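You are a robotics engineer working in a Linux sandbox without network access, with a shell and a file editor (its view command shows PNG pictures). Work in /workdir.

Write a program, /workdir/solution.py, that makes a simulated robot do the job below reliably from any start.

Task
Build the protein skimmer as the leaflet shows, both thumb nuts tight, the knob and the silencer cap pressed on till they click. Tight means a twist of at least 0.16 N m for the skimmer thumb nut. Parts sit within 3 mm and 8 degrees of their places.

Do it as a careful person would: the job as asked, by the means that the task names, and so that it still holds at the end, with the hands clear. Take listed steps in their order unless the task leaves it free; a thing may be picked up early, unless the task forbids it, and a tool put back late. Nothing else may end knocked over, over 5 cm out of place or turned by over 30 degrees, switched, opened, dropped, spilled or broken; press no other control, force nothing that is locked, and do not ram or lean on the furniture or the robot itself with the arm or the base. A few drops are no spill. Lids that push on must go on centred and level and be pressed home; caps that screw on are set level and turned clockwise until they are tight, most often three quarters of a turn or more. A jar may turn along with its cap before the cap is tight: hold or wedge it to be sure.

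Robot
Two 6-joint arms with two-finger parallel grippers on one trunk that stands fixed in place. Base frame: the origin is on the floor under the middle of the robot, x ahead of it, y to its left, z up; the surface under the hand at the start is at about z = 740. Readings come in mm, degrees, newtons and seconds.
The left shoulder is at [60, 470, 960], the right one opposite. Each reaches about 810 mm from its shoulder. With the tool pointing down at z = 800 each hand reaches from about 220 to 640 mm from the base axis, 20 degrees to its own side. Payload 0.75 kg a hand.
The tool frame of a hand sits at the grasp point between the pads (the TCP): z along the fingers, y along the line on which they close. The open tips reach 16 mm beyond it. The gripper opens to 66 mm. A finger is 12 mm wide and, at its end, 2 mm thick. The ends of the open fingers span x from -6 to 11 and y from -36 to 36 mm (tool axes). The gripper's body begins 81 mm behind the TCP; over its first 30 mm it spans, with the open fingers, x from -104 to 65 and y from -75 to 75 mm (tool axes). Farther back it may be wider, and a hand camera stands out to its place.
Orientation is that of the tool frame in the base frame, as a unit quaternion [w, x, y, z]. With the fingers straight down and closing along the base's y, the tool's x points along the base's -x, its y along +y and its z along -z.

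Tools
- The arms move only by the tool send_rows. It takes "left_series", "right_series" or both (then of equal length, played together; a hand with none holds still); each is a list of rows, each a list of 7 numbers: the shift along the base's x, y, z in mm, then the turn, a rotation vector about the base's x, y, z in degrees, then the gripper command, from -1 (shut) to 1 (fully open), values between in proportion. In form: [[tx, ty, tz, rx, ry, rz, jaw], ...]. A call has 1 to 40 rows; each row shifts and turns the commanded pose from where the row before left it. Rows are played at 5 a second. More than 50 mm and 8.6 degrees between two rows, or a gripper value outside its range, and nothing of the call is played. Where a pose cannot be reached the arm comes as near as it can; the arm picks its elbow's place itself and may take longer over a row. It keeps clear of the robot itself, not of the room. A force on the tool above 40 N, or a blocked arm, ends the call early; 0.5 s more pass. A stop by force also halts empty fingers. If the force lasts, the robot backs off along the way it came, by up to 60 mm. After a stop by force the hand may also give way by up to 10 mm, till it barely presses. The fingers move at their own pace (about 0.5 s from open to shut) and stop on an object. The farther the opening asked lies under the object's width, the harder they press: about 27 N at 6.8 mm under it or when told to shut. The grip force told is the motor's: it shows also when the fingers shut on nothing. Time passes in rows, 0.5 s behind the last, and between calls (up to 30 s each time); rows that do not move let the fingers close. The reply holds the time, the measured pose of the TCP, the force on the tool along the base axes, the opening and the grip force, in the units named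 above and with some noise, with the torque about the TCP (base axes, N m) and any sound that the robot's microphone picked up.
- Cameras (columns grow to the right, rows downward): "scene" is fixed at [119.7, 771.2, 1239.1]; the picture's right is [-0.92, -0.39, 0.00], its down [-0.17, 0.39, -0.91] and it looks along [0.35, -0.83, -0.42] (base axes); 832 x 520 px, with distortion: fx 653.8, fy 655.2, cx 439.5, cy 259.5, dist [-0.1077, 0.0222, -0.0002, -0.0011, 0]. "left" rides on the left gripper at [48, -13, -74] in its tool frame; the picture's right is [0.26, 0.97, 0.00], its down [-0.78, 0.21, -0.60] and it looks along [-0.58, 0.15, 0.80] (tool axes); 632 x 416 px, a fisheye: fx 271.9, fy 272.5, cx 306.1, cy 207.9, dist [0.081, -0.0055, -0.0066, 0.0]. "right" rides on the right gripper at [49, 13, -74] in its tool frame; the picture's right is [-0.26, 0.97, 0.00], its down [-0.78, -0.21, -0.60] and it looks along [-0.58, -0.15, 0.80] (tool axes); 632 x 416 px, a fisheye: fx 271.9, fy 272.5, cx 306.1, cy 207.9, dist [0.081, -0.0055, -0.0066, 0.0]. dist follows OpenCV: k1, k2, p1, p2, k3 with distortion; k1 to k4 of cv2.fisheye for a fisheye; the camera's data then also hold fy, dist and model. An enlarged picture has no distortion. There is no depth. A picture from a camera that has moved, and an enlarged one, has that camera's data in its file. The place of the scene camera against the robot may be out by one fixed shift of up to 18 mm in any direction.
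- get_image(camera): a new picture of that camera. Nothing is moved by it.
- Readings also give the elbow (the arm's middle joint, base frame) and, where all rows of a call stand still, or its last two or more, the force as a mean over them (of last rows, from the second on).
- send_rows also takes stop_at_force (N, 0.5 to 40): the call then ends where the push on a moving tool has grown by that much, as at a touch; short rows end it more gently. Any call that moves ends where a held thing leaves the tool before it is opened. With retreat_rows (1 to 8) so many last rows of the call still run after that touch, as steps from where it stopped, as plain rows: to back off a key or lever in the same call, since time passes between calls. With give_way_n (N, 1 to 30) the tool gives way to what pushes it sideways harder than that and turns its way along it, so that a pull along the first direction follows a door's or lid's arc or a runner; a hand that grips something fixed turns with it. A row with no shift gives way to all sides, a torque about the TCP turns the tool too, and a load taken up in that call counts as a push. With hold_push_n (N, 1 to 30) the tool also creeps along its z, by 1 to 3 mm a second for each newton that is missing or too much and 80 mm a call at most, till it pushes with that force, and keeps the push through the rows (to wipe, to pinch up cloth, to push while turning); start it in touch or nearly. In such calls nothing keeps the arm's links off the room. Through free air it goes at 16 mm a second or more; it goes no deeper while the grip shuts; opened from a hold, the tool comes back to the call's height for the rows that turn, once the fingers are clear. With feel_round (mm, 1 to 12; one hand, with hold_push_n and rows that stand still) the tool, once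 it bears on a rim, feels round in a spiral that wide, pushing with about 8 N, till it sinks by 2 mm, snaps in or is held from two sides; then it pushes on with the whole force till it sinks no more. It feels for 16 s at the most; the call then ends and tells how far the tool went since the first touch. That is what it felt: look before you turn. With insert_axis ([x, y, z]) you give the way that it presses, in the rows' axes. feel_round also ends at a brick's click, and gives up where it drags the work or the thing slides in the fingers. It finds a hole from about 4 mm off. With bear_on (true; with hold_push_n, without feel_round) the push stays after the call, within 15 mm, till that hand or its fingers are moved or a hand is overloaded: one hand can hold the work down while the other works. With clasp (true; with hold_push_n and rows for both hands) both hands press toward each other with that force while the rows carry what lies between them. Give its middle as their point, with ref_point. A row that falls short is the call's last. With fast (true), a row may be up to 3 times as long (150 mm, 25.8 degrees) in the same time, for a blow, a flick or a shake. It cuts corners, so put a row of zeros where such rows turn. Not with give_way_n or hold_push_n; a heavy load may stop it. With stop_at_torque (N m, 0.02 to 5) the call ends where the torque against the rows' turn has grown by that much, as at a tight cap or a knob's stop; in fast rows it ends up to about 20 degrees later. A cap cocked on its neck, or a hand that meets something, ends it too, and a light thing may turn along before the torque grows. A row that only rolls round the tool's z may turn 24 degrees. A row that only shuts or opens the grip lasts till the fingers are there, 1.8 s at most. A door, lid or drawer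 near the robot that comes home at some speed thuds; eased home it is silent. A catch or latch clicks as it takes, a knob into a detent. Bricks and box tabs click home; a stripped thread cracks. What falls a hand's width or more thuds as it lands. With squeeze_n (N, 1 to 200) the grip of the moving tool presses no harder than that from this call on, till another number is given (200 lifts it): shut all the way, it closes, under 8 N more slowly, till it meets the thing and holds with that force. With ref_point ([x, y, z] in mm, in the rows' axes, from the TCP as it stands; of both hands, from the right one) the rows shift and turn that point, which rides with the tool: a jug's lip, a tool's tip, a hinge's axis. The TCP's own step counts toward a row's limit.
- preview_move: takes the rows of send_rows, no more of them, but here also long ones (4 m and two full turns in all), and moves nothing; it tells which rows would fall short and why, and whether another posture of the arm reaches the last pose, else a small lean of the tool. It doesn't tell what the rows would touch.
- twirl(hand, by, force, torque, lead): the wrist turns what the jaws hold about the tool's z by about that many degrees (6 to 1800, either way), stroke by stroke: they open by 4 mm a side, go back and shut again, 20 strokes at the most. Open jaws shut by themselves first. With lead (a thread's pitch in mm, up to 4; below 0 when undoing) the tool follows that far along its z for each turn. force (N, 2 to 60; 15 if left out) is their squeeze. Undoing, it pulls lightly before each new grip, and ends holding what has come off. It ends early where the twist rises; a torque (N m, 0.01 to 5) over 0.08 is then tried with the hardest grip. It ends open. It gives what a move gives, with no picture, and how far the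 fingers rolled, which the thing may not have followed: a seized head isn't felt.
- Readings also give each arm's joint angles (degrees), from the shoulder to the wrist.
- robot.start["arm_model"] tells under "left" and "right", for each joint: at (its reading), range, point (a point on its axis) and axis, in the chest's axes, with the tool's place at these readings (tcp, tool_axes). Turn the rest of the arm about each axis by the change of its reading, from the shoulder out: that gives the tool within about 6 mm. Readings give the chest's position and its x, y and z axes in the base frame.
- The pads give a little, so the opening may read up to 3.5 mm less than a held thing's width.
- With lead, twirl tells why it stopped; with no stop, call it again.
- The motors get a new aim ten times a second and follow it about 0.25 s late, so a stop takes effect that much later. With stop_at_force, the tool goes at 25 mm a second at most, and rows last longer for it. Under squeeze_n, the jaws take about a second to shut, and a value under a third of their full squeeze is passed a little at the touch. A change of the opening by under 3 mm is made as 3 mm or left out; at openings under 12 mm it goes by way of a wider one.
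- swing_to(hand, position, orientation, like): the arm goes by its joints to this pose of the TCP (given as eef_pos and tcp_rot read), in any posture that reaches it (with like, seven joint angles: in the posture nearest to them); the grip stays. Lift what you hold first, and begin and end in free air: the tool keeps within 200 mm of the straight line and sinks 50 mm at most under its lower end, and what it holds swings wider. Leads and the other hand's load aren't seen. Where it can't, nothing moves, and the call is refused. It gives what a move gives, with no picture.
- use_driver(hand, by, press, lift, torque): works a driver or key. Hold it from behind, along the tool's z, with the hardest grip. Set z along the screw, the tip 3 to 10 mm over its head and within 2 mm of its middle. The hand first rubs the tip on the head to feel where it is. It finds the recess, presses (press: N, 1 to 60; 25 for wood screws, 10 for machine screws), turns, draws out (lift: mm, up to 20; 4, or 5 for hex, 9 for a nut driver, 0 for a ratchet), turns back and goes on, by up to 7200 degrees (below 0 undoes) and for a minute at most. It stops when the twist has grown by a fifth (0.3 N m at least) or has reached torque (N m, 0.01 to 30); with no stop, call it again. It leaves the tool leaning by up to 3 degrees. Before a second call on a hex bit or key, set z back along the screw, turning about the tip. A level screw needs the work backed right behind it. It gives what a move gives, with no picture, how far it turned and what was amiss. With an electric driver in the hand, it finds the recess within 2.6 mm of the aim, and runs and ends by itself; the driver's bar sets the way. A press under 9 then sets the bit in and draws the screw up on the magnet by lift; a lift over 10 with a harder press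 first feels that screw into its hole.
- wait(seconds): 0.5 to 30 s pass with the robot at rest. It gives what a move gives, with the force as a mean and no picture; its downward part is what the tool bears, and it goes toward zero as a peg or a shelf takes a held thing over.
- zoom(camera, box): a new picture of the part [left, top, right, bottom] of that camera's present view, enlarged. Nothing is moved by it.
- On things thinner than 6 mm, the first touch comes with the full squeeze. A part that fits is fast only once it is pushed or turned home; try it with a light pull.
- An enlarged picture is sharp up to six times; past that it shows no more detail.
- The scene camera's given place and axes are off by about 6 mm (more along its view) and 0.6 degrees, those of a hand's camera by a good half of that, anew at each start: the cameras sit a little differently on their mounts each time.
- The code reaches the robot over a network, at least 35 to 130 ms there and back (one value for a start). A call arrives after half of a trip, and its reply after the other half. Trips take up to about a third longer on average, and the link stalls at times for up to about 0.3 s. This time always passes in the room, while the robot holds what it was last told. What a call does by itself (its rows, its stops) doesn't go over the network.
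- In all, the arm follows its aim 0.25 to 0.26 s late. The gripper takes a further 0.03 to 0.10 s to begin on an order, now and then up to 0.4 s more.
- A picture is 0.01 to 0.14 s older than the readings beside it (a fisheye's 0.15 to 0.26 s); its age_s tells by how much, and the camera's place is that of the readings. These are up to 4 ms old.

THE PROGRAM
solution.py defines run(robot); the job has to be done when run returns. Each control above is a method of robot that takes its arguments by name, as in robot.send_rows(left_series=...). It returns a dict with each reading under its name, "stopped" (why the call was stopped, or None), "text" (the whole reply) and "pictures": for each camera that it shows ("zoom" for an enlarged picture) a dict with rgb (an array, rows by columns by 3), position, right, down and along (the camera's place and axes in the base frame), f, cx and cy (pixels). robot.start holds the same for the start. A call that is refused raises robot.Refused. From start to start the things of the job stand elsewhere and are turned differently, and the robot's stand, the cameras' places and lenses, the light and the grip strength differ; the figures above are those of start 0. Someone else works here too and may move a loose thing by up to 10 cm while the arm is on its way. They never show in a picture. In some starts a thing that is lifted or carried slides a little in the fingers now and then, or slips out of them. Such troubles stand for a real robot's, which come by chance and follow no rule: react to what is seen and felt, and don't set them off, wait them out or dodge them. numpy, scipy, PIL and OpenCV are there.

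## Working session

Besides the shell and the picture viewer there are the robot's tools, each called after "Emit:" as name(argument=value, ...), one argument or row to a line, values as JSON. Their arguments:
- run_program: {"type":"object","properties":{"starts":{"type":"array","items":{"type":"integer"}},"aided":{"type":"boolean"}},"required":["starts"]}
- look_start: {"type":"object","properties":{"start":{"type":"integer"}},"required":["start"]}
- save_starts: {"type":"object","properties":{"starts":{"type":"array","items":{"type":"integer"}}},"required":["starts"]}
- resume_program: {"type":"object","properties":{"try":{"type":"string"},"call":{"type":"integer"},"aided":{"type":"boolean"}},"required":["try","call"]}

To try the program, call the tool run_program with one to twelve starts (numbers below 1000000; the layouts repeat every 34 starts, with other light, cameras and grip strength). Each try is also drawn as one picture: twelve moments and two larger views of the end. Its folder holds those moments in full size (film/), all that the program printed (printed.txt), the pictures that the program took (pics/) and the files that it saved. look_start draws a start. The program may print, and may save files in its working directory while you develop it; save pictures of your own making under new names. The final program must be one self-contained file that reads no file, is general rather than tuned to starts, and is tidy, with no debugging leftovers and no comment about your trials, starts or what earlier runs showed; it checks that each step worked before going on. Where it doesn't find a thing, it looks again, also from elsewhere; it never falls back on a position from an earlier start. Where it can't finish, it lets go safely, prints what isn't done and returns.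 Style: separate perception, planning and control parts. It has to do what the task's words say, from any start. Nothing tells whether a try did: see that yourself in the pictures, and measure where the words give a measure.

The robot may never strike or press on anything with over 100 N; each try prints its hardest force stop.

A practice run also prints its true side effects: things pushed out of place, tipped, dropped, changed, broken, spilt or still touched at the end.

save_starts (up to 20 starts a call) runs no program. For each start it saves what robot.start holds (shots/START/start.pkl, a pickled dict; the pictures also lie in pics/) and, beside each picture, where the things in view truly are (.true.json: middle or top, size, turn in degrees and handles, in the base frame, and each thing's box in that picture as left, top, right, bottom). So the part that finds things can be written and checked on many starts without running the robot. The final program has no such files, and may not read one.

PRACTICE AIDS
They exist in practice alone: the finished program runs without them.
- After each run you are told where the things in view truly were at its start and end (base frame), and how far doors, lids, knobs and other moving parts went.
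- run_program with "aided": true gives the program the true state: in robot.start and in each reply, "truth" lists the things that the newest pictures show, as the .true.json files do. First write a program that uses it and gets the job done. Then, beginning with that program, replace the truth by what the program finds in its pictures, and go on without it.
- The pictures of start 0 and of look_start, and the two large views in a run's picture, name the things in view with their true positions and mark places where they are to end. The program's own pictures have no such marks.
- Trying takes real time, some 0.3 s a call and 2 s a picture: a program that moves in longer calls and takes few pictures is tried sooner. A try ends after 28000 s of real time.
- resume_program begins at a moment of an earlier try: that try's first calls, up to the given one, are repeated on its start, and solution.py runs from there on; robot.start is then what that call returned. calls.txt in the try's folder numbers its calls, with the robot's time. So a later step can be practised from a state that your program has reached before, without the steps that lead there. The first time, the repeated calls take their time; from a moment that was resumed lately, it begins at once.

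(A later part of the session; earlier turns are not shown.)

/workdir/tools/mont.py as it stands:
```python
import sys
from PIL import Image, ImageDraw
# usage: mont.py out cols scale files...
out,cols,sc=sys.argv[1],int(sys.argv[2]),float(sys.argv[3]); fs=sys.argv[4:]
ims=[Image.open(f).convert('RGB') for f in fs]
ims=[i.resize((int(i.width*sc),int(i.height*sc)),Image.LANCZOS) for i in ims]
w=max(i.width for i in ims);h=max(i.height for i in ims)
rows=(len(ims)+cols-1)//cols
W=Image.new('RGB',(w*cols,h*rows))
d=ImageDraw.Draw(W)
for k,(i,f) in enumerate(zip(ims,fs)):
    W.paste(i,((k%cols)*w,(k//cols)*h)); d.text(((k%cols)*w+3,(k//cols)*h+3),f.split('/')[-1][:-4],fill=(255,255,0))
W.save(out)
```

```bash
cd /workdir; cat src/f_eyes.py src/g_arm.py
```

```text
# ======================================================================
# Perception: cameras
# ======================================================================

def camera_pose(data):
    U, _, V = np.linalg.svd(np.array([data["right"], data["down"], data["along"]]).T)
    return pose(data["position"], U @ V)


class Camera:
    """The scene camera, or the one on an arm."""

    SHARPEST_BOX = 100

    def __init__(self, robot, name, estimate, arm=None):
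        self.robot, self.name, self.arm = robot, name, arm
        self.lens = robot.start["pictures"][name]
        self.size = np.array(self.lens["rgb"].shape[1::-1])
        self.table = Picture(self.lens).table
        if arm is None:
            self.frame = Frame(estimate, None, camera_pose(self.lens), spreads(11, 11, 0.6, 0.6))
        else:
            self.mount = inv(arm.read_pose) @ camera_pose(self.lens)
            self.frame = Frame(estimate, arm.tool, self.mount, spreads(2.8, 2.8, 0.35, 0.35))

    def pixels(self, points):
        """Where points of the room lie in the camera's own, distorted picture."""
        seen, lens = apply(inv(self.frame.T), points), self.lens
        angle = np.arctan2(np.linalg.norm(seen[:, :2], axis=1), seen[:, 2])[:, None]
        out = np.tan(np.minimum(angle, 0.9)) if self.arm is None else np.minimum(angle, 1.3)
        out = out * (1 + lens["dist"][0] * out ** 2 + lens["dist"][1] * out ** 4)
        return unit(seen[:, :2]) * out * lens["f"] + [lens["cx"], lens["cy"]]

    def take(self, points=None, margin=6):
        """An enlarged picture round some points of the room, or of the whole view; None if they are out of view."""
        low, high = np.zeros(2), self.size
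        if points is not None:
            pixels = self.pixels(points)
            low, high = np.maximum(pixels.min(0) - margin, 0), np.minimum(pixels.max(0) + margin, self.size)
            if np.any(high - low < 2 * margin):
                return None
            lacking = np.maximum(self.SHARPEST_BOX - (high - low), 0) / 2
            low, high = np.maximum(low - lacking, 0), np.minimum(high + lacking, self.size)
        data = self.robot.zoom(camera=self.name, box=[int(v) for v in (*low, *high)])["pictures"]["zoom"]
        if self.arm is not None:
            self.arm.take_pose(camera_pose(data) @ inv(self.mount), self.arm.joints.read, 0.15 * DEG)
        picture = Picture(data, self.table)
        if picture.table_share > 0.3:
            self.table = picture.table
        return picture


class Thing:
    """A part of the kit, or a stand that parts lie on."""

    def __init__(self, name, kind, estimate):
        self.name, self.kind, self.solids = name, kind, SHAPES[kind]
        self.corners = bounds(self.solids)
        self.height = self.corners[:, 2].max()
        self.round = all(isinstance(solid, Lathe) for solid in self.solids)
        self.frame = Frame(estimate, None, np.eye(4), spreads())
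        self.located = False

    @property
    def T(self):
        return self.frame.T


class World:
    """The arms, the cameras and the things, and how pictures correct what is known of them."""

    def __init__(self, robot):
        self.estimate = estimate = Estimate()
        self.arms = [Arm(robot, side, estimate) for side in ("left", "right")]
        self.scene = Camera(robot, "scene", estimate)
        self.eyes = {arm: Camera(robot, arm.side, estimate, arm) for arm in self.arms}
        self.things = {name: Thing(name, name, estimate) for name in SHAPES if name != "thumb nut"}
        self.things.update({name: Thing(name, "thumb nut", estimate) for name in ("first nut", "second nut")})

    def located(self):
        return [thing for thing in self.things.values() if thing.located]

    def in_view(self, camera, picture, but):
        """What may hide a thing or show behind it: solids, their pose in the camera's axes, and whether that is fixed."""
        back = inv(camera.frame.T)
        placed = [(thing.solids, thing.T, not thing.frame.hangs_on(but)) for thing in self.located() if thing.frame is not but]
        for arm in self.arms:
            placed += [(solids, T, True) for solids, T in arm.bodies(arm is not camera.arm, arm.tool is not but)]
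        shown = [(TABLE_TOP, back, True)]
        for solids, T, fixed in placed:
            corners = apply(back @ T, bounds(solids))
            pixels = picture.project(corners)
            if np.any(corners[:, 2] > 0) and np.all((pixels.max(0) > 0) & (pixels.min(0) < picture.size)):
                shown.append((solids, back @ T, fixed))
        return shown

    def fit(self, camera, picture, solids, frame):
        guess, covariance = self.estimate.expected(frame, camera.frame)
        return Fit(picture, solids, guess, covariance, self.in_view(camera, picture, frame)).run()

    def accept(self, camera, fit, frame):
        """Takes a fit into the estimate, allowing for the faults of the shapes."""
        sight = fit.T[:3, 3]
        doubt = np.diag(spreads(0.06, 0.06, 0.04, 0.04) ** 2)
        doubt[:3, :3] += np.outer(sight, sight) * 0.002 ** 2
        soften = np.linalg.inv(np.eye(6) + fit.information @ doubt)
        pull = fit.pull - fit.information @ twist_between(fit.guess, fit.T)
        self.estimate.observe(frame, camera.frame, fit.T, soften @ fit.information, soften @ pull)

    def picture(self, camera, points=None, margin=6):
        if any(arm.unsettled for arm in self.arms):
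            reply = camera.robot.wait(seconds=0.5)
            for arm in self.arms:
                arm.take(reply)
                arm.unsettled = False
        return camera.take(points, margin)

    def look(self, camera, *things, around=None):
        """Measures things in one new picture; gives those that were seen well."""
        if around is None:
            around = np.vstack([apply(thing.T, thing.corners) for thing in things])
        picture, seen = self.picture(camera, around), []
        for thing in things if picture is not None else ():
            fit = self.fit(camera, picture, thing.solids, thing.frame)
            if fit.quality > 0.3 and fit.count > 30:
                self.accept(camera, fit, thing.frame)
                seen.append(thing)
        return seen

    def look_at_fingers(self, arm):
        camera = self.eyes[arm]
        picture = self.picture(camera, apply(arm.T, [[4, -40, 16], [4, 40, 16], [-10, 0, -10]]))
        fit = self.fit(camera, picture, fingers(arm.width), arm.tool)
        if fit.quality > 0.4:
            self.accept(camera, fit, arm.tool)


# ======================================================================
# Control: one soft arm
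# ======================================================================

class Trouble(Exception):
    """A step did not go as planned."""


class Arm:
    """Moves a tool to true poses, making up for the sag and friction of the joints."""

    OPEN = 66.0
    STIFFNESS = np.array([43, 265, 227, 10.4, 37, 10.4]) * 1000
    PLAY = spreads(0.25, 0.25, 0.06, 0.1)

    def __init__(self, robot, side, estimate):
        self.robot, self.side, self.estimate = robot, side, estimate
        self.sign = 1 if side == "left" else -1
        self.origin = np.round(np.add(robot.start["chest position"], robot.start["arm_model"][side]["point"][1]))
        self.shoulder = Frame(estimate, None, pose(self.origin + 4 * EX), spreads(3, 1.5, 0.3, 0.3))
        self.joints = Joints(estimate, self.shoulder)
        self.tool = Frame(estimate, self.joints, np.eye(4), self.PLAY)
        self.opening, self.extra_sag = self.OPEN, np.zeros(6)
        self.take(robot.start)
        self.last_aim, self.command, self.unsettled = self.joints.read, forward(self.joints.read), False

    @property
    def T(self):
        return self.tool.T

    @property
    def angles(self):
        return self.joints.angles

    def bodies(self, with_camera=True, with_fingers=True):
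        """The solids of the hand and the links, with their poses."""
        joints = apply(self.shoulder.T, chain(self.angles)[0])
        hand = HAND_BODY + hand_camera(self.sign) * with_camera + fingers(self.width) * with_fingers
        return [(hand, self.T)] + [(ARM_LINK, pose(a, turn_onto(EZ, unit(b - a)))) for a, b in zip(joints[1:3], joints[2:4])]

    def take(self, reply):
        """Notes the readings of a reply."""
        self.text, self.stopped = reply["text"], reply["stopped"]
        self.width = reply[f"{self.side}_grip_width"]
        self.force = np.array(reply[f"{self.side}_force"])
        self.torque = np.array(reply[f"{self.side}_ft_torque"])
        q = np.radians(np.delete(reply[f"{self.side}_joint angles"], 2))
        q[[0, 3, 5]] *= -self.sign
        self.read_pose = pose(reply[f"{self.side}_eef_pos"], from_quaternion(reply[f"{self.side}_tcp_rot"]))
        self.take_pose(self.read_pose, q, 0.035 * DEG)

    def take_pose(self, T, q, spread):
        """Sharpens joint angles by a read pose of the tool."""
        weights = 1 / spreads(0.07, 0.07, 0.04, 0.04)
        A = np.vstack([jacobian(q) * weights[:, None], np.eye(6) / spread])
        b = np.concatenate([twist_between(forward(q), shifted(T, -self.origin)) * weights, np.zeros(6)])
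        q = q + np.linalg.lstsq(A, b, rcond=None)[0]
        self.estimate.fade(self.tool, 0.96 * math.exp(-norm(q - self.joints.read) / 0.3), self.PLAY)
        self.joints.read = q
        self.joints.correct()

    def solve(self, T, limits=True):
        """The true joint angles for a true pose of the tool, or None."""
        return inverse(inv(self.shoulder.T) @ T @ inv(self.tool.local), limits)

    def pose_at(self, q):
        return self.shoulder.T @ forward(q) @ self.tool.local

    def azimuth(self, point):
        return math.atan2(point[1] - self.origin[1], point[0] - self.origin[0])

    def sag(self, q):
        return np.radians([0, 0.17, 0.16, 1.0, 0.5, 0]) * weight_torques(q) + self.extra_sag

    def friction(self, q):
        return np.radians([0.26, 0.11 * max(weight_torques(q)[1], 4), 0.48, 0.17, 0.12, 0.18])

    def aim(self, q, coming_from):
        """What the motors must be told so that the joints come to rest at true angles."""
        return q - self.joints.offsets - self.sag(q) + self.friction(q) * np.tanh((q - coming_from) / (0.02 * DEG))

    def send(self, aims, **options):
        """Plays motor aims as rows, adding rows where they lie too far apart."""
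        rows, jaw = [], float(np.clip(2 * self.opening / self.OPEN - 1, -1, 1))
        for aim in aims:
            target = forward(aim)
            step = twist_between(self.command, target)
            count = int(max(norm(step[:3]) / 49, norm(step[3:]) / (8.5 * DEG))) + 1
            rows += [[*(step / spreads(1, 1, 1, 1) / count).tolist(), jaw]] * count
            self.command = target
        self.last_aim, self.unsettled = aims[-1], True
        for first in range(0, len(rows), 40):
            self.take(self.robot.send_rows(**{f"{self.side}_series": rows[first:first + 40]}, **options))
            if self.stopped:
                self.command = forward(self.joints.read)
                raise Trouble(f"the {self.side} arm stopped: {self.stopped}")
            if "out of reach" in self.text:
                self.anchor()
                raise Trouble(f"the {self.side} arm fell short")

    def anchor(self):
        """Tells the arm outright to stay where it is, so that the pose that rows count from is known."""
        self.last_aim, self.unsettled = self.aim(self.angles, self.angles), True
        self.command = forward(self.last_aim)
        self.take(self.robot.swing_to(hand=self.side, position=(self.command[:3, 3] + self.origin).tolist(),
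                                      orientation=[float(v) for v in to_quaternion(self.command[:3, :3])]))

    def follow(self, path, **options):
        """Goes through true joint angles, one to a row."""
        self.send([self.aim(q, before) for before, q in zip([self.angles, *path], path)], **options)

    def rest(self, seconds=0.5):
        self.take(self.robot.wait(seconds=seconds))

    def swing(self, *stations):
        """Goes through joint angles by the joints, easing into the last."""
        path = []
        for a, b in zip([self.angles, *stations], stations):
            for count in range(int(np.abs(b - a).max() / (9 * DEG)) + 1, 80):
                poses = [forward(a + (b - a) * k / count) for k in range(count + 1)]
                steps = np.array([twist_between(A, B) for A, B in zip(poses, poses[1:])]) / spreads(42, 42, 7.6, 7.6)
                if np.linalg.norm(steps.reshape(-1, 3), axis=1).max() < 1:
                    break
            path += [a + (b - a) * (k + 1) / count for k in range(count)]
        before = [self.angles, *path][-2]
        self.follow(path[:-1] + [before + (path[-1] - before) * share for share in (0.65, 0.93, 1)])

    def straight(self, start, end, step):
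        """Joint angles along a straight line between two poses of the tool."""
        twist = twist_between(start, end)
        count = int(max(norm(twist[:3]) / step, norm(twist[3:]) / (7 * DEG))) + 1
        path = [self.solve(nudged(start, twist * (k + 1) / count), limits=False) for k in range(count)]
        if any(q is None for q in path):
            raise Trouble(f"the {self.side} arm cannot reach along its way")
        return path

    def move(self, T, step=15.0, **options):
        self.follow(self.straight(self.T, T, step), **options)

    def settle(self, T, level=0.5, height=1.0, tries=6):
        """Corrects the tool's place until the readings put it at a pose."""
        for _ in range(tries):
            miss = twist_between(self.T, T)
            if norm(miss[:2]) < level and abs(miss[2]) < height:
                return
            self.move(T)
            self.extra_sag += 0.35 * np.clip(self.angles - self.solve(T, limits=False), -0.5 * DEG, 0.5 * DEG)

    def grip(self, opening, **options):
        """Opens or shuts the fingers while the arm stays."""
        self.opening = opening
        self.send([self.last_aim], **options)
```

```bash
cd /workdir; cat exp/common.py exp/e8.py tools/mk.sh tools/f.sh tools/lib.py tools/layouts.py
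```

```text
import pickle, time, os, traceback
np.set_printoptions(precision=2, suppress=True, linewidth=200)
U6=spreads(1,1,1,1)
DBG=dict(n=0,t=0,f=None,keep=True)
def log(*a):
    if DBG['f'] is None: DBG['f']=open('dbg.txt','w')
    print('%d %.0f|'%(DBG['n'],DBG['t']),*a,file=DBG['f'],flush=True)
class Rec:
    def __init__(s, robot):
        s.r=robot; s.start=robot.start; s.Refused=robot.Refused; s.log=[]; s.n=0; s.tag=None
        s.log.append(dict(n=0,call='start',kw={},rep=dict(robot.start),tag=None))
    def __getattr__(s,name):
        if name.startswith('__'): raise AttributeError(name)
        f=getattr(s.r,name)
        def g(**kw):
            s.n+=1
            r=f(**kw); DBG['n']=s.n; DBG['t']=r.get('time',DBG['t']); rep=dict(r)
            rep['pictures']={c:{k:(v if k!='rgb' else cv2.imencode('.jpg',v,[1,95,7,0x111111])[1]) for k,v in p.items()} for c,p in r.get('pictures',{}).items()}
            s.log.append(dict(n=s.n,call=name,kw=kw,rep=rep,tag=s.tag)); return r
        return g
    def save(s): pickle.dump(s.log,open('log.pkl','wb'))
def draw(pic,solids,T,others=(),im=None,text=None,up=1):
    if im is None: im=cv2.resize(np.ascontiguousarray(pic.rgb[...,::-1]),None,fx=up,fy=up,interpolation=cv2.INTER_CUBIC)
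    o=Outline(pic,solids,T,list(others),1.0,700)
    for p,c in zip(pic.project(apply(T,o.points)),o.contour):
        cv2.circle(im,tuple(int(v) for v in np.round(((p+.5)*up-.5)*16)),14,(255,0,255) if c else (0,255,255),-1,16,4)
    if text: cv2.putText(im,text,(5,22),0,.7,(0,255,0),2)
    return im
def watch():
    os.makedirs('fits',exist_ok=True); plain=World.fit
    def fit(w,camera,picture,solids,frame):
        f=plain(w,camera,picture,solids,frame); name=([t.name for t in w.things.values() if t.frame is frame]+['fingers'])[0]
        d=both_parts(camera.frame.T[:3,:3])@twist_between(f.guess,f.T)/U6
        log('   fit',camera.name,name,'q%.2f n%d'%(f.quality,f.count),d.round(1))
        picture.im=draw(picture,solids,f.T,[o[:2] for o in f.others],getattr(picture,'im',None)); picture.k=getattr(picture,'k',0)+1
        cv2.putText(picture.im,'%d %s %.2f'%(DBG['n'],name,f.quality),(5,24*picture.k),0,.8,(0,255,0),2)
        cv2.imwrite('fits/%04d.jpg'%DBG['n'],picture.im); return f
    World.fit=fit; follow=Arm.follow
    def fol(a,path,**k):
        before=[a.angles,*path][-2]; follow(a,path,**k); a.robot.log[-1].update(side=a.side,want=path[-1]-a.joints.offsets,d=path[-1]-before,aim=a.last_aim,got=a.joints.read,rows=len(path))
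    Arm.follow=fol
def run(robot):
    rec=Rec(robot); watch()
    try: main(rec)
    except BaseException: log(traceback.format_exc()); raise
    finally: rec.save()
NAMES={'skimmer base':'base','skimmer pump':'pump','air silencer':'silencer','silencer foam':'foam','skimmer thumb nut':'first nut','skimmer thumb nut2':'second nut'}
def truth(r):
    d={}
    for t in r['truth']:
        n=t['name']
        while n in d: n+='2'
        d[n]=t
    return d
def cheat(w,start):
    tr={NAMES.get(n,n):t for n,t in truth(start).items()}; T={}
    for n,t in tr.items(): T[n]=pose([*t['centre'][:2],t['foot_top_z'][0]],rot_z(t['yaw']*DEG))
    T['cone plate']=T['cone plate']@pose([0,-13,0]); T['seal board']=T['large seal']@pose([40,0,-17]); T['pipe stand']=T['outlet pipe']@pose([25,0,-8])
    if abs(T['base'][0,3]-405)<3: T['knob']=pose([521,-364,740]); T['silencer cap']=pose([387,-469.5,740])
    for n in T:
        t=w.things[n]; t.located=True; w.estimate.put(t.frame,None,T[n],spreads(1 if n=='base' else 2,.1,.02,0 if t.round else 1))
def view(A,target,dist,az,el,d=(-.25,0,1),roll=0):
    ray=np.array([math.cos(az)*math.cos(el),math.sin(az)*math.cos(el),-math.sin(el)]); eye=target-ray*dist
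    R=tool_axes(A.azimuth(eye),0,roll); R=turn_onto(R@unit(d),ray)@R
    return A.solve(pose(eye-R@[48,-13*A.sign,-74],R))
def home(A): return A.solve(pose([280,430*A.sign,1050],tool_axes(0)))
def calibrate(w):
    B=w.things['base']
    for A in w.arms: A.anchor(); A.swing(home(A)); w.look_at_fingers(A)
    for A in w.arms:
        c=B.T[:3,3]+[0,0,50]
        for dist,daz,el,roll in ((380,0,50,0),(330,.7,55,-1),(330,-.6,50,1)):
            A.swing(view(A,c,dist,A.azimuth(c)+daz*A.sign,el*DEG,roll=roll)); w.look(w.eyes[A],B)
        A.swing(home(A)); log(A.joints.offsets/DEG)
    w.look(w.scene,B)
def at(A,p,az=None,lean=0,roll=0):
    R=tool_axes(A.azimuth(p) if az is None else az,lean*DEG,roll*DEG); return pose(p-R@PADS,R)
def reach(w,A,t,local,opening=66,**k):
    G=lambda:at(A,apply(t.T,local),**k); A.opening=opening
    A.swing(A.solve(shifted(G(),[0,0,930-G()[2,3]]))); A.move(shifted(G(),[0,0,t.height-local[2]+15]),25); w.look(w.eyes[A],t); A.move(G(),8); A.settle(G(),.6,.6); log('at',t.name,twist_between(G(),A.T)/U6)
def snap(w,t,A,m=6):
    for c in (w.eyes[A],w.scene):
        p=w.picture(c,apply(t.T,t.corners),m)
        if p: cv2.imwrite('fits/%04d.jpg'%DBG['n'],p.rgb[...,::-1])
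def hold(w,A,t): w.estimate.attach(t.frame,A.tool); w.estimate.loosen(t.frame,spreads(1,.5,2,1))
def inhand(w,A,t): w.estimate.loosen(t.frame,spreads(.5,.5,3,1),A.T@pose(PADS)); w.look(w.eyes[A],t); w.look(w.scene,t); log('width',A.width,'tilt %.1f'%(angle_between(t.T[:3,2],EZ)/DEG))
def main(r):
    w=World(r); cheat(w,r.start); calibrate(w); L,R=w.arms; S=w.things
    gf=lambda A:r.log[-1]['rep'][A.side+'_gripper_force']
    for n,D in(('large seal',27.6),('small seal',16.8)):
        t=S[n]; reach(w,L,t,[0,D,4.3],az=yaw_of(S['seal board'].T),opening=14)
        L.grip(0); L.rest(); log(n,'width',L.width,gf(L)); snap(w,t,L)
        hold(w,L,t); T=L.T; L.move(shifted(T,[0,0,60])); inhand(w,L,t); L.move(shifted(T,[0,0,8])); L.move(T,4); L.settle(T); L.grip(14); w.estimate.attach(t.frame,None); L.move(shifted(T,[0,0,160]),30)
    for A,n,z,lean in((R,'pump',30,0),(R,'silencer',23,20),(R,'knob',11,0),(R,'silencer cap',20,0),(R,'outlet pipe',130,20),(R,'collection cup',48,0),(L,'bubble plate',6.5,0),(L,'cone plate',40,10)):
        t=S[n]; reach(w,A,t,[0,0,z],lean=lean); T=A.T; A.grip(0); log(n,A.width,gf(A),'moved',twist_between(T,A.T)/U6); hold(w,A,t); T=A.T
        A.move(shifted(T,[0,0,45]),8); inhand(w,A,t); up=shifted(T,[0,0,200]); A.move(up,30)
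        for az,le in ((105 if A is R else 115,75+lean),) if 'pipe' not in n else ((90,20),):
            A.swing(A.solve(at(A,np.array([420,-150 if A is R else 250,1040]),az*DEG,le),False)); inhand(w,A,t)
        A.swing(A.solve(up)); A.move(shifted(T,[0,0,45]),30); inhand(w,A,t); A.settle(shifted(T,[0,0,36])); A.move(T,6); A.settle(T); A.grip(66); w.estimate.attach(t.frame,None); A.move(up,30)
        if n=='collection cup': R.swing(home(R))
    t=S['base']; reach(w,L,t,[0,-10,17.5],lean=10,roll=0,az=-45*DEG); L.grip(0); log('base',L.width,gf(L)); hold(w,L,t); T=L.T
    L.move(shifted(T,[0,0,40]),5); log(twist_between(T,L.T)/U6,L.force); inhand(w,L,t)
    T2=at(L,np.array([300,30,757.5]),-45*DEG-60*DEG,10); L.move(shifted(T2,[0,0,40])); inhand(w,L,t); L.move(T2,5); L.grip(66); L.move(shifted(T2,[0,0,170]),20); r.get_image(camera='scene')
cd /workdir; cat src/*.py exp/common.py "$@" > solution.py
# usage: f.sh run cols scale n1 n2 ...  (a-b = range)
cd /workdir; r=$(ls -d runs/$1* | tail -1); c=$2; s=$3; shift 3; F=""
for n in "$@"; do for k in $(seq ${n%-*} ${n#*-}); do f=$r/fits/$(printf %04d $k).jpg; [ -f $f ] && F="$F $f"; done; done
python3 tools/mont.py /tmp/m.png $c $s $F
import sys,glob,os
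sys.path.insert(0,'/workdir/tools')
for _f in sorted(glob.glob('/workdir/src/*.py'))+['/workdir/exp/common.py']:
    exec(compile(open(_f).read(),_f,'exec'))
from plot import panel,grid
def load(run): return pickle.load(open(f'/workdir/runs/{run}/log.pkl','rb'))
def rgb(d): return dict(d,rgb=cv2.imdecode(d['rgb'],1)) if d['rgb'].ndim<3 else d
def sheet(ims,cols,size=None,out='/tmp/m.png'):
    w=size or max(i.shape[1] for i in ims)
    ims=[cv2.resize(i,(w,int(i.shape[0]*w/i.shape[1])),interpolation=cv2.INTER_AREA) for i in ims]
    h=max(i.shape[0] for i in ims)
    grid([np.pad(i,((0,h-i.shape[0]),(0,0),(0,0))) for i in ims],cols,out)
from lib import *
import json
def layout(k):
    d={}
    for f in glob.glob(f'/workdir/shots/{k}/**/*.true.json',recursive=True):
        for t in json.load(open(f))['things']:
            n=t['name']
            if n in d and d[n]['centre']!=t['centre']: n+='2'
            d[n]=t
    return d
if __name__=='__main__':
    ims=[];far={}
    for k in range(20):
        im=np.full((250,440,3),255,np.uint8); P=lambda x,y:(int(220-y*.42),int(250-(x-180)*.42))
        for s in(1,-1): cv2.circle(im,P(60,470*s),int(570*.42),(200,200,200),1,16)
        cv2.line(im,P(215,600),P(215,-600),(0,150,0))
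        for n,t in layout(k).items():
            x,y,_=t['centre']; a,b,_=t['size']
            far.setdefault(n,[]).append(round(math.hypot(x-60,470-abs(y))))
            if a>100:
                T=pose([x,y,0],rot_z(t['yaw']*DEG)); cv2.polylines(im,[np.array([P(*apply(T,[i*a/2,j*b/2,0])[:2]) for i,j in((1,1),(1,-1),(-1,-1),(-1,1))])],True,(0,0,200) if 'cone' in n else (0,0,0),1,16)
                cv2.circle(im,P(*apply(T,[46,36,0])[:2]),4,(0,0,255),-1)
            else:
                cv2.circle(im,P(x,y),int(a*.21),(200,0,0),1,16); cv2.putText(im,n.replace('skimmer ','').replace('silencer f','f').replace('air s','s')[:3],P(x+a/2,y+15),0,.33,(0,0,0))
        cv2.putText(im,str(k),(3,14),0,.5,(0,0,0)); im[-1]=0; im[:,-1]=0; ims.append(im)
    grid(ims,4)
    for n in far: print(n,sorted(far[n]))
```

```bash
cd /workdir; sh tools/f.sh 012 3 0.75 99 132 173 202 239 271; ls runs/012_start3/fits | tr '\n' ' '
```

```text
0004.jpg 0008.jpg 0011.jpg 0014.jpg 0017.jpg 0021.jpg 0024.jpg 0027.jpg 0030.jpg 0034.jpg 0045.jpg 0046.jpg 0049.jpg 0050.jpg 0062.jpg 0069.jpg 0070.jpg 0073.jpg 0074.jpg 0084.jpg 0093.jpg 0094.jpg 0098.jpg 0099.jpg 0103.jpg 0104.jpg 0119.jpg 0126.jpg 0127.jpg 0131.jpg 0132.jpg 0136.jpg 0137.jpg 0156.jpg 0167.jpg 0168.jpg 0172.jpg 0173.jpg 0177.jpg 0178.jpg 0189.jpg 0196.jpg 0197.jpg 0201.jpg 0202.jpg 0206.jpg 0207.jpg 0223.jpg 0233.jpg 0234.jpg 0238.jpg 0239.jpg 0243.jpg 0244.jpg 0254.jpg 0265.jpg 0266.jpg 0270.jpg 0271.jpg 0275.jpg 0276.jpg 0286.jpg 0296.jpg 0297.jpg 
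```

View /tmp/m.png

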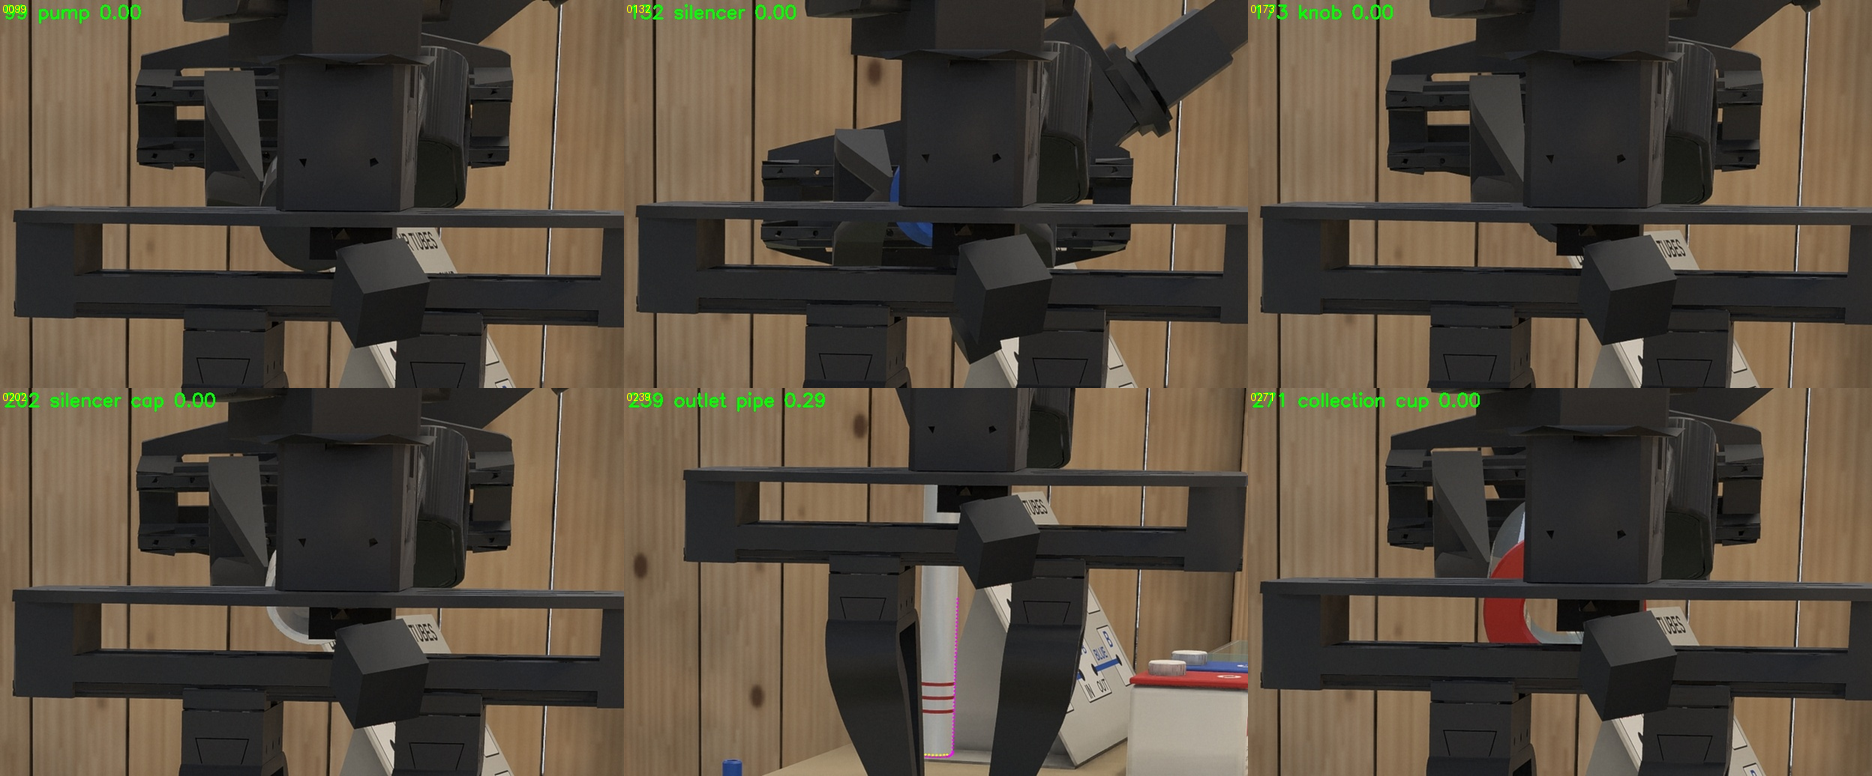

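View /workdir/start0/pics/000_scene.png

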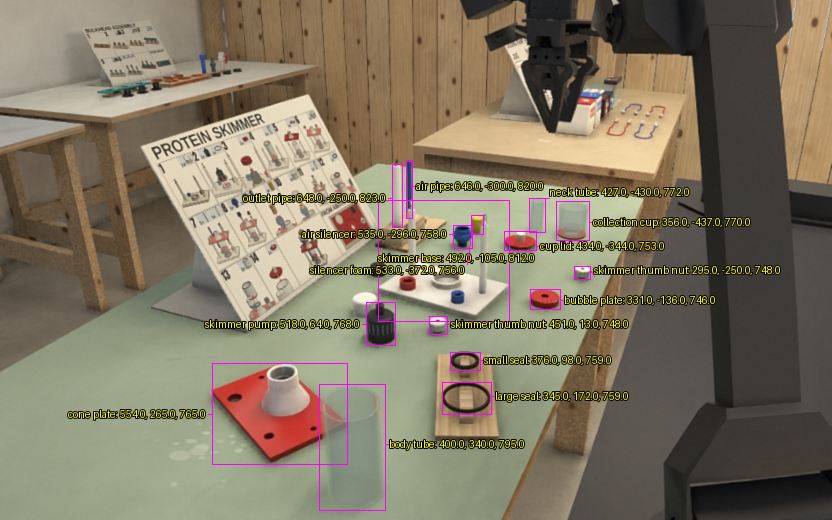

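```bash
cd /workdir; ls pics runs; cd tools; python3 layouts.py; cat /workdir/runs/012_start3/dbg.txt | grep -v "   fit" | head -80
```

```text
pics:

runs:
002_start3
003_start3
004_start0
004_start3
005_start0
005_start12
005_start3
006_start3
007_start3
008_start3
009_start0
009_start3
010_start3
011_start3
012_start3
skimmer base [514, 527, 541, 557, 566, 568, 575, 576, 581, 589, 590, 600, 605, 607, 608, 614, 641, 648, 648, 672]
large seal [280, 289, 292, 305, 315, 323, 323, 332, 339, 340, 345, 358, 363, 368, 401, 402, 407, 412, 414, 415]
skimmer pump [262, 312, 367, 435, 449, 454, 458, 478, 483, 486, 499, 531, 555, 556, 570, 581, 612, 665, 709, 716]
bubble plate [301, 356, 398, 423, 430, 431, 452, 459, 463, 470, 474, 479, 480, 493, 500, 532, 578, 599, 664, 701]
body tube [295, 295, 318, 348, 364, 386, 399, 415, 430, 431, 448, 451, 484, 485, 489, 501, 508, 514, 582, 638]
cone plate [474, 532, 535, 537, 538, 539, 543, 545, 549, 550, 575, 582, 584, 587, 588, 588, 603, 605, 606, 629]
outlet pipe [492, 530, 540, 540, 554, 566, 576, 586, 599, 600, 607, 610, 612, 625, 626, 628, 630, 635, 642, 675]
air pipe [489, 514, 527, 532, 533, 547, 548, 564, 578, 580, 581, 583, 587, 588, 592, 606, 608, 610, 623, 644]
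air silencer [299, 314, 344, 422, 426, 479, 486, 506, 506, 517, 521, 560, 574, 582, 603, 609, 611, 632, 640, 690]
silencer foam [319, 328, 337, 360, 372, 383, 402, 415, 483, 495, 496, 498, 507, 523, 542, 545, 562, 663, 710, 711]
neck tube [353, 355, 369, 373, 410, 448, 455, 462, 478, 482, 484, 508, 527, 529, 542, 568, 583, 598, 614, 660]
small seal [315, 325, 354, 367, 375, 378, 378, 379, 380, 389, 402, 417, 426, 427, 446, 461, 471, 485, 486, 488]
collection cup [298, 311, 330, 363, 371, 379, 384, 424, 427, 429, 432, 436, 456, 470, 475, 490, 532, 635, 655, 678]
cup lid [295, 297, 316, 318, 345, 384, 391, 394, 394, 395, 408, 415, 423, 438, 453, 479, 508, 537, 624, 676]
skimmer thumb nut [355, 386, 471, 481, 481, 518, 521, 528, 531, 546, 548, 601, 614, 623, 647, 649, 658, 696, 704, 717]
skimmer thumb nut2 [322, 339, 365, 373, 375, 402, 434, 440, 441, 449, 454, 464, 482, 494, 497, 503, 553, 681, 698, 704]
18 27| [-0.28  0.19 -0.12  2.19  2.45 -2.99]
28 45| [ 0.38 -0.39  0.37 -1.44  1.41 -1.74]
41 59| at large seal [-0.58  0.54  0.1   0.21  0.2  -0.07]
43 61| large seal width 2.9 24.1
50 65| width 2.9 tilt 0.1
65 81| at small seal [ 0.37 -0.38  0.37 -0.07 -0.12 -0.01]
67 83| small seal width 4.3 24.1
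74 87| width 4.3 tilt 1.1
89 105| at pump [ 0.48 -0.09 -0.02  0.02 -0.02 -0.04]
90 107| pump 39.0 24.2 moved [ 0.33  0.65  0.22  0.11 -0.07 -0.  ]
94 110| width 39.0 tilt 0.3
99 117| width 39.0 tilt 75.2
104 125| width 39.0 tilt 0.1
122 145| at silencer [ 0.19  0.26  0.48 -0.01 -0.04  0.  ]
123 147| silencer 35.5 24.0 moved [-0.76  0.98  0.15  0.21  0.14  0.39]
127 150| width 35.5 tilt 0.8
132 158| width 35.5 tilt 75.8
137 167| width 35.5 tilt 0.3
163 194| at knob [ 0.02 -0.52  0.5  -0.02 -0.15  0.  ]
164 195| knob 26.8 24.1 moved [ 1.04  0.29 -0.51  0.06 -0.18  0.05]
168 198| width 26.8 tilt 1.2
173 206| width 26.8 tilt 75.3
178 214| width 26.8 tilt 1.0
192 230| at silencer cap [ 0.06  0.1  -0.02  0.16  0.05 -0.01]
193 231| silencer cap 36.1 23.9 moved [ 1.17  0.29  0.99 -0.22 -0.12 -0.05]
197 234| width 36.1 tilt 0.4
202 242| width 36.1 tilt 76.2
207 250| width 36.1 tilt 0.3
229 273| at outlet pipe [-0.28  0.31 -0.07  0.09  0.03  0.06]
230 275| outlet pipe 14.8 24.2 moved [ 0.01 -0.95 -0.79 -0.11  0.04  0.06]
234 277| width 14.8 tilt 0.3
239 284| width 14.8 tilt 0.3
244 290| width 14.7 tilt 0.2
261 310| at collection cup [ 0.44 -0.79 -0.27 -0.31 -0.07  0.27]
262 312| collection cup 56.4 24.0 moved [-0.03 -0.22 -0.09 -0.04 -0.03 -0.25]
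266 315| width 56.4 tilt 0.1
271 323| width 56.4 tilt 74.9
276 330| width 56.4 tilt 0.2
292 350| at bubble plate [-0.01 -0.34  0.43 -0.1  -0.05 -0.23]
293 352| bubble plate 45.8 23.9 moved [ 0.29 -0.27 -0.37  0.2   0.25 -0.04]
297 354| width 45.8 tilt 0.2
298 357| Traceback (most recent call last):
  File "solution.py", line 1118, in run
    try: main(rec)
         ~~~~^^^^^
  File "solution.py", line 1172, in main
    A.swing(A.solve(at(A,np.array([420,-150 if A is R else 250,1040]),az*DEG,le),False)); inhand(w,A,t)
    ~~~~~~~^^^^^^^^^^^^^^^^^^^^^^^^^^^^^^^^^^^^^^^^^^^^^^^^^^^^^^^^^^^^^^^^^^^^^^^^^^^^^
  File "solution.py", line 1040, in swing
    for count in range(int(np.abs(b - a).max() / (9 * DEG)) + 1, 80):
                                  ~~^~~
TypeError: unsupported operand type(s) for -: 'NoneType' and 'float'
```

View /tmp/m.png

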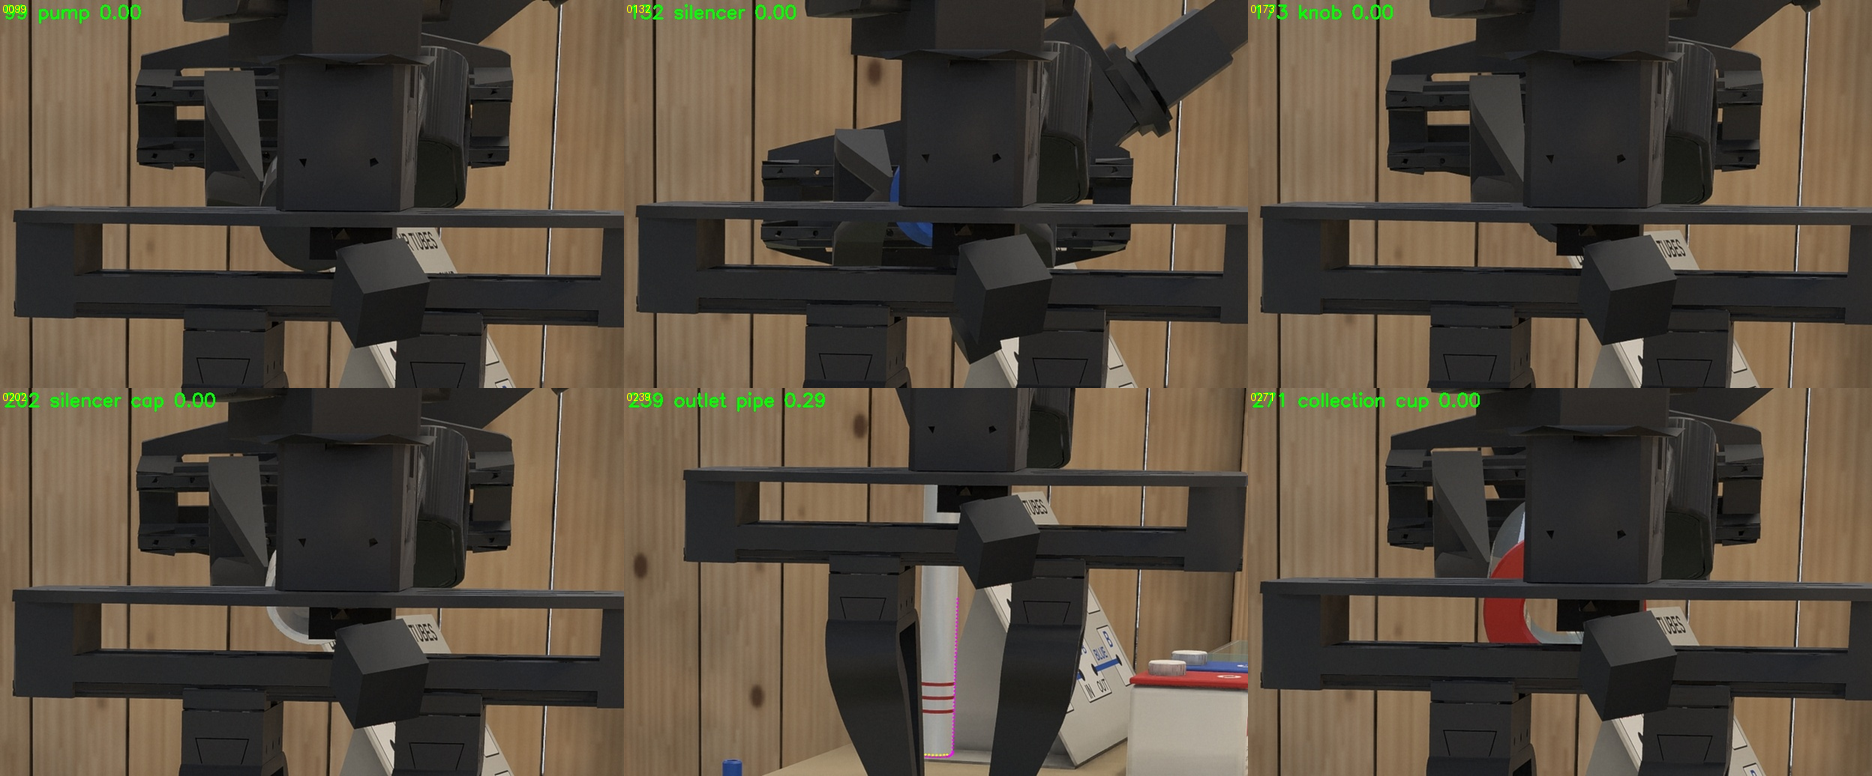

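```bash
cd /workdir; cat tools/plot.py tools/mont.py; ls -lt /tmp/*.png | head -30; ls runs/002_start3 runs/002_start3/pics runs/003_start3/pics
```

```text
import numpy as np, cv2
COL=[(200,0,0),(0,130,0),(0,0,220),(0,140,200),(160,0,160),(100,100,0),(0,0,0),(120,120,120)]
def panel(series,title='',w=420,h=280,line=True):
    im=np.full((h,w,3),255,np.uint8)
    X=np.concatenate([np.asarray(s[0],float) for s in series]);Y=np.concatenate([np.asarray(s[1],float) for s in series])
    x0,x1,y0,y1=X.min(),X.max()+1e-9,Y.min(),Y.max()+1e-9
    f=lambda x,y:(int(45+(x-x0)/(x1-x0)*(w-55)),int(h-22-(y-y0)/(y1-y0)*(h-42)))
    def ticks(a,b):
        s=10**np.floor(np.log10((b-a)/3)); s*= 5 if (b-a)/s>20 else 2 if (b-a)/s>8 else 1
        return np.arange(np.ceil(a/s),np.floor(b/s)+1)*s
    for t in ticks(x0,x1): cv2.line(im,f(t,y0),f(t,y1),(225,225,225)); cv2.putText(im,'%g'%t,(f(t,y0)[0]-10,h-6),0,.38,(0,0,0))
    for t in ticks(y0,y1): cv2.line(im,f(x0,t),f(x1,t),(225,225,225)); cv2.putText(im,'%g'%round(t,6),(2,f(x0,t)[1]+4),0,.38,(0,0,0))
    for k,s in enumerate(series):
        P=[f(x,y) for x,y in zip(s[0],s[1])]
        for p in P: cv2.circle(im,p,2,COL[k%8],-1)
        if line: cv2.polylines(im,[np.array(P)],False,COL[k%8],1,16)
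    cv2.putText(im,title,(50,13),0,.45,(0,0,0)); return im
def grid(ps,cols,out='/tmp/p.png'):
    while len(ps)%cols: ps=ps+[np.full_like(ps[0],255)]
    cv2.imwrite(out,np.vstack([np.hstack(ps[i:i+cols]) for i in range(0,len(ps),cols)]))
import sys
from PIL import Image, ImageDraw
# usage: mont.py out cols scale files...
out,cols,sc=sys.argv[1],int(sys.argv[2]),float(sys.argv[3]); fs=sys.argv[4:]
ims=[Image.open(f).convert('RGB') for f in fs]
ims=[i.resize((int(i.width*sc),int(i.height*sc)),Image.LANCZOS) for i in ims]
w=max(i.width for i in ims);h=max(i.height for i in ims)
rows=(len(ims)+cols-1)//cols
W=Image.new('RGB',(w*cols,h*rows))
d=ImageDraw.Draw(W)
for k,(i,f) in enumerate(zip(ims,fs)):
    W.paste(i,((k%cols)*w,(k//cols)*h)); d.text(((k%cols)*w+3,(k//cols)*h+3),f.split('/')[-1][:-4],fill=(255,255,0))
W.save(out)
-rw-r--r-- 1 agent agent  436779 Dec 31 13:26 /tmp/p.png
-rw-r--r-- 1 agent agent 1472938 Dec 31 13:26 /tmp/m.png
-rw-r--r-- 1 agent agent 2657330 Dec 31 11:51 /tmp/n.png
runs/002_start3:
calls.txt
film
film.png
pics
printed.txt
solution.py

runs/002_start3/pics:
000_left.json
000_left.png
000_right.json
000_right.png
000_scene.json
000_scene.png
001_zoom.json
001_zoom.png
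002_zoom.json
002_zoom.png
003_zoom.json
003_zoom.png
004_zoom.json
004_zoom.png
005_zoom.json
005_zoom.png
006_zoom.json
006_zoom.png
007_zoom.json
007_zoom.png
008_zoom.json
008_zoom.png
009_zoom.json
009_zoom.png
010_zoom.json
010_zoom.png
011_zoom.json
011_zoom.png
012_zoom.json
012_zoom.png

runs/003_start3/pics:
000_left.json
000_left.png
000_right.json
000_right.png
000_scene.json
000_scene.png
056_left.json
056_left.png
057_zoom.json
057_zoom.png
058_zoom.json
058_zoom.png
059_zoom.json
059_zoom.png
060_zoom.json
060_zoom.png
065_left.json
065_left.png
066_zoom.json
066_zoom.png
067_scene.json
067_scene.png
```

View /tmp/p.png

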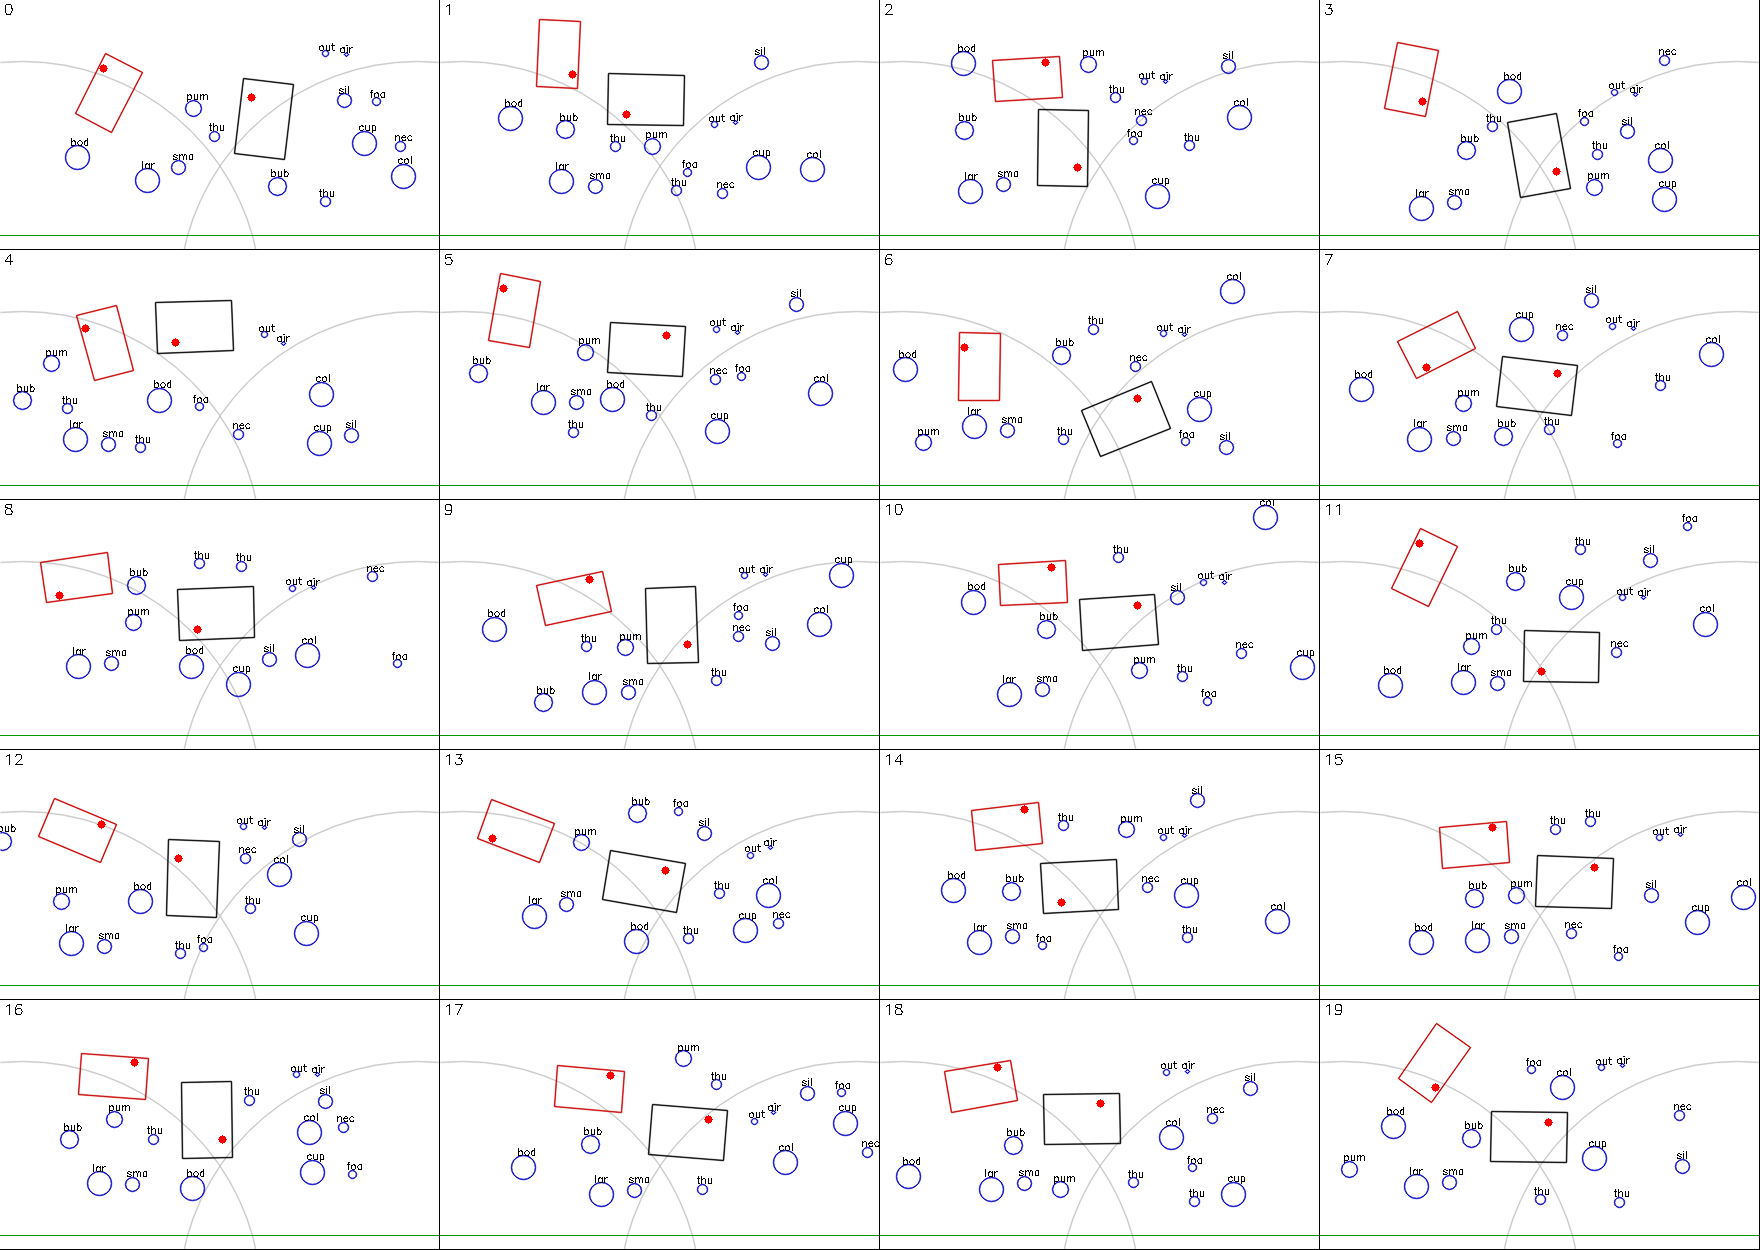

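```bash
cd /workdir; python3 tools/mont.py /tmp/m.png 2 1 runs/003_start3/pics/05[789]_zoom.png runs/003_start3/pics/060_zoom.png
```

```text
(no output)
```

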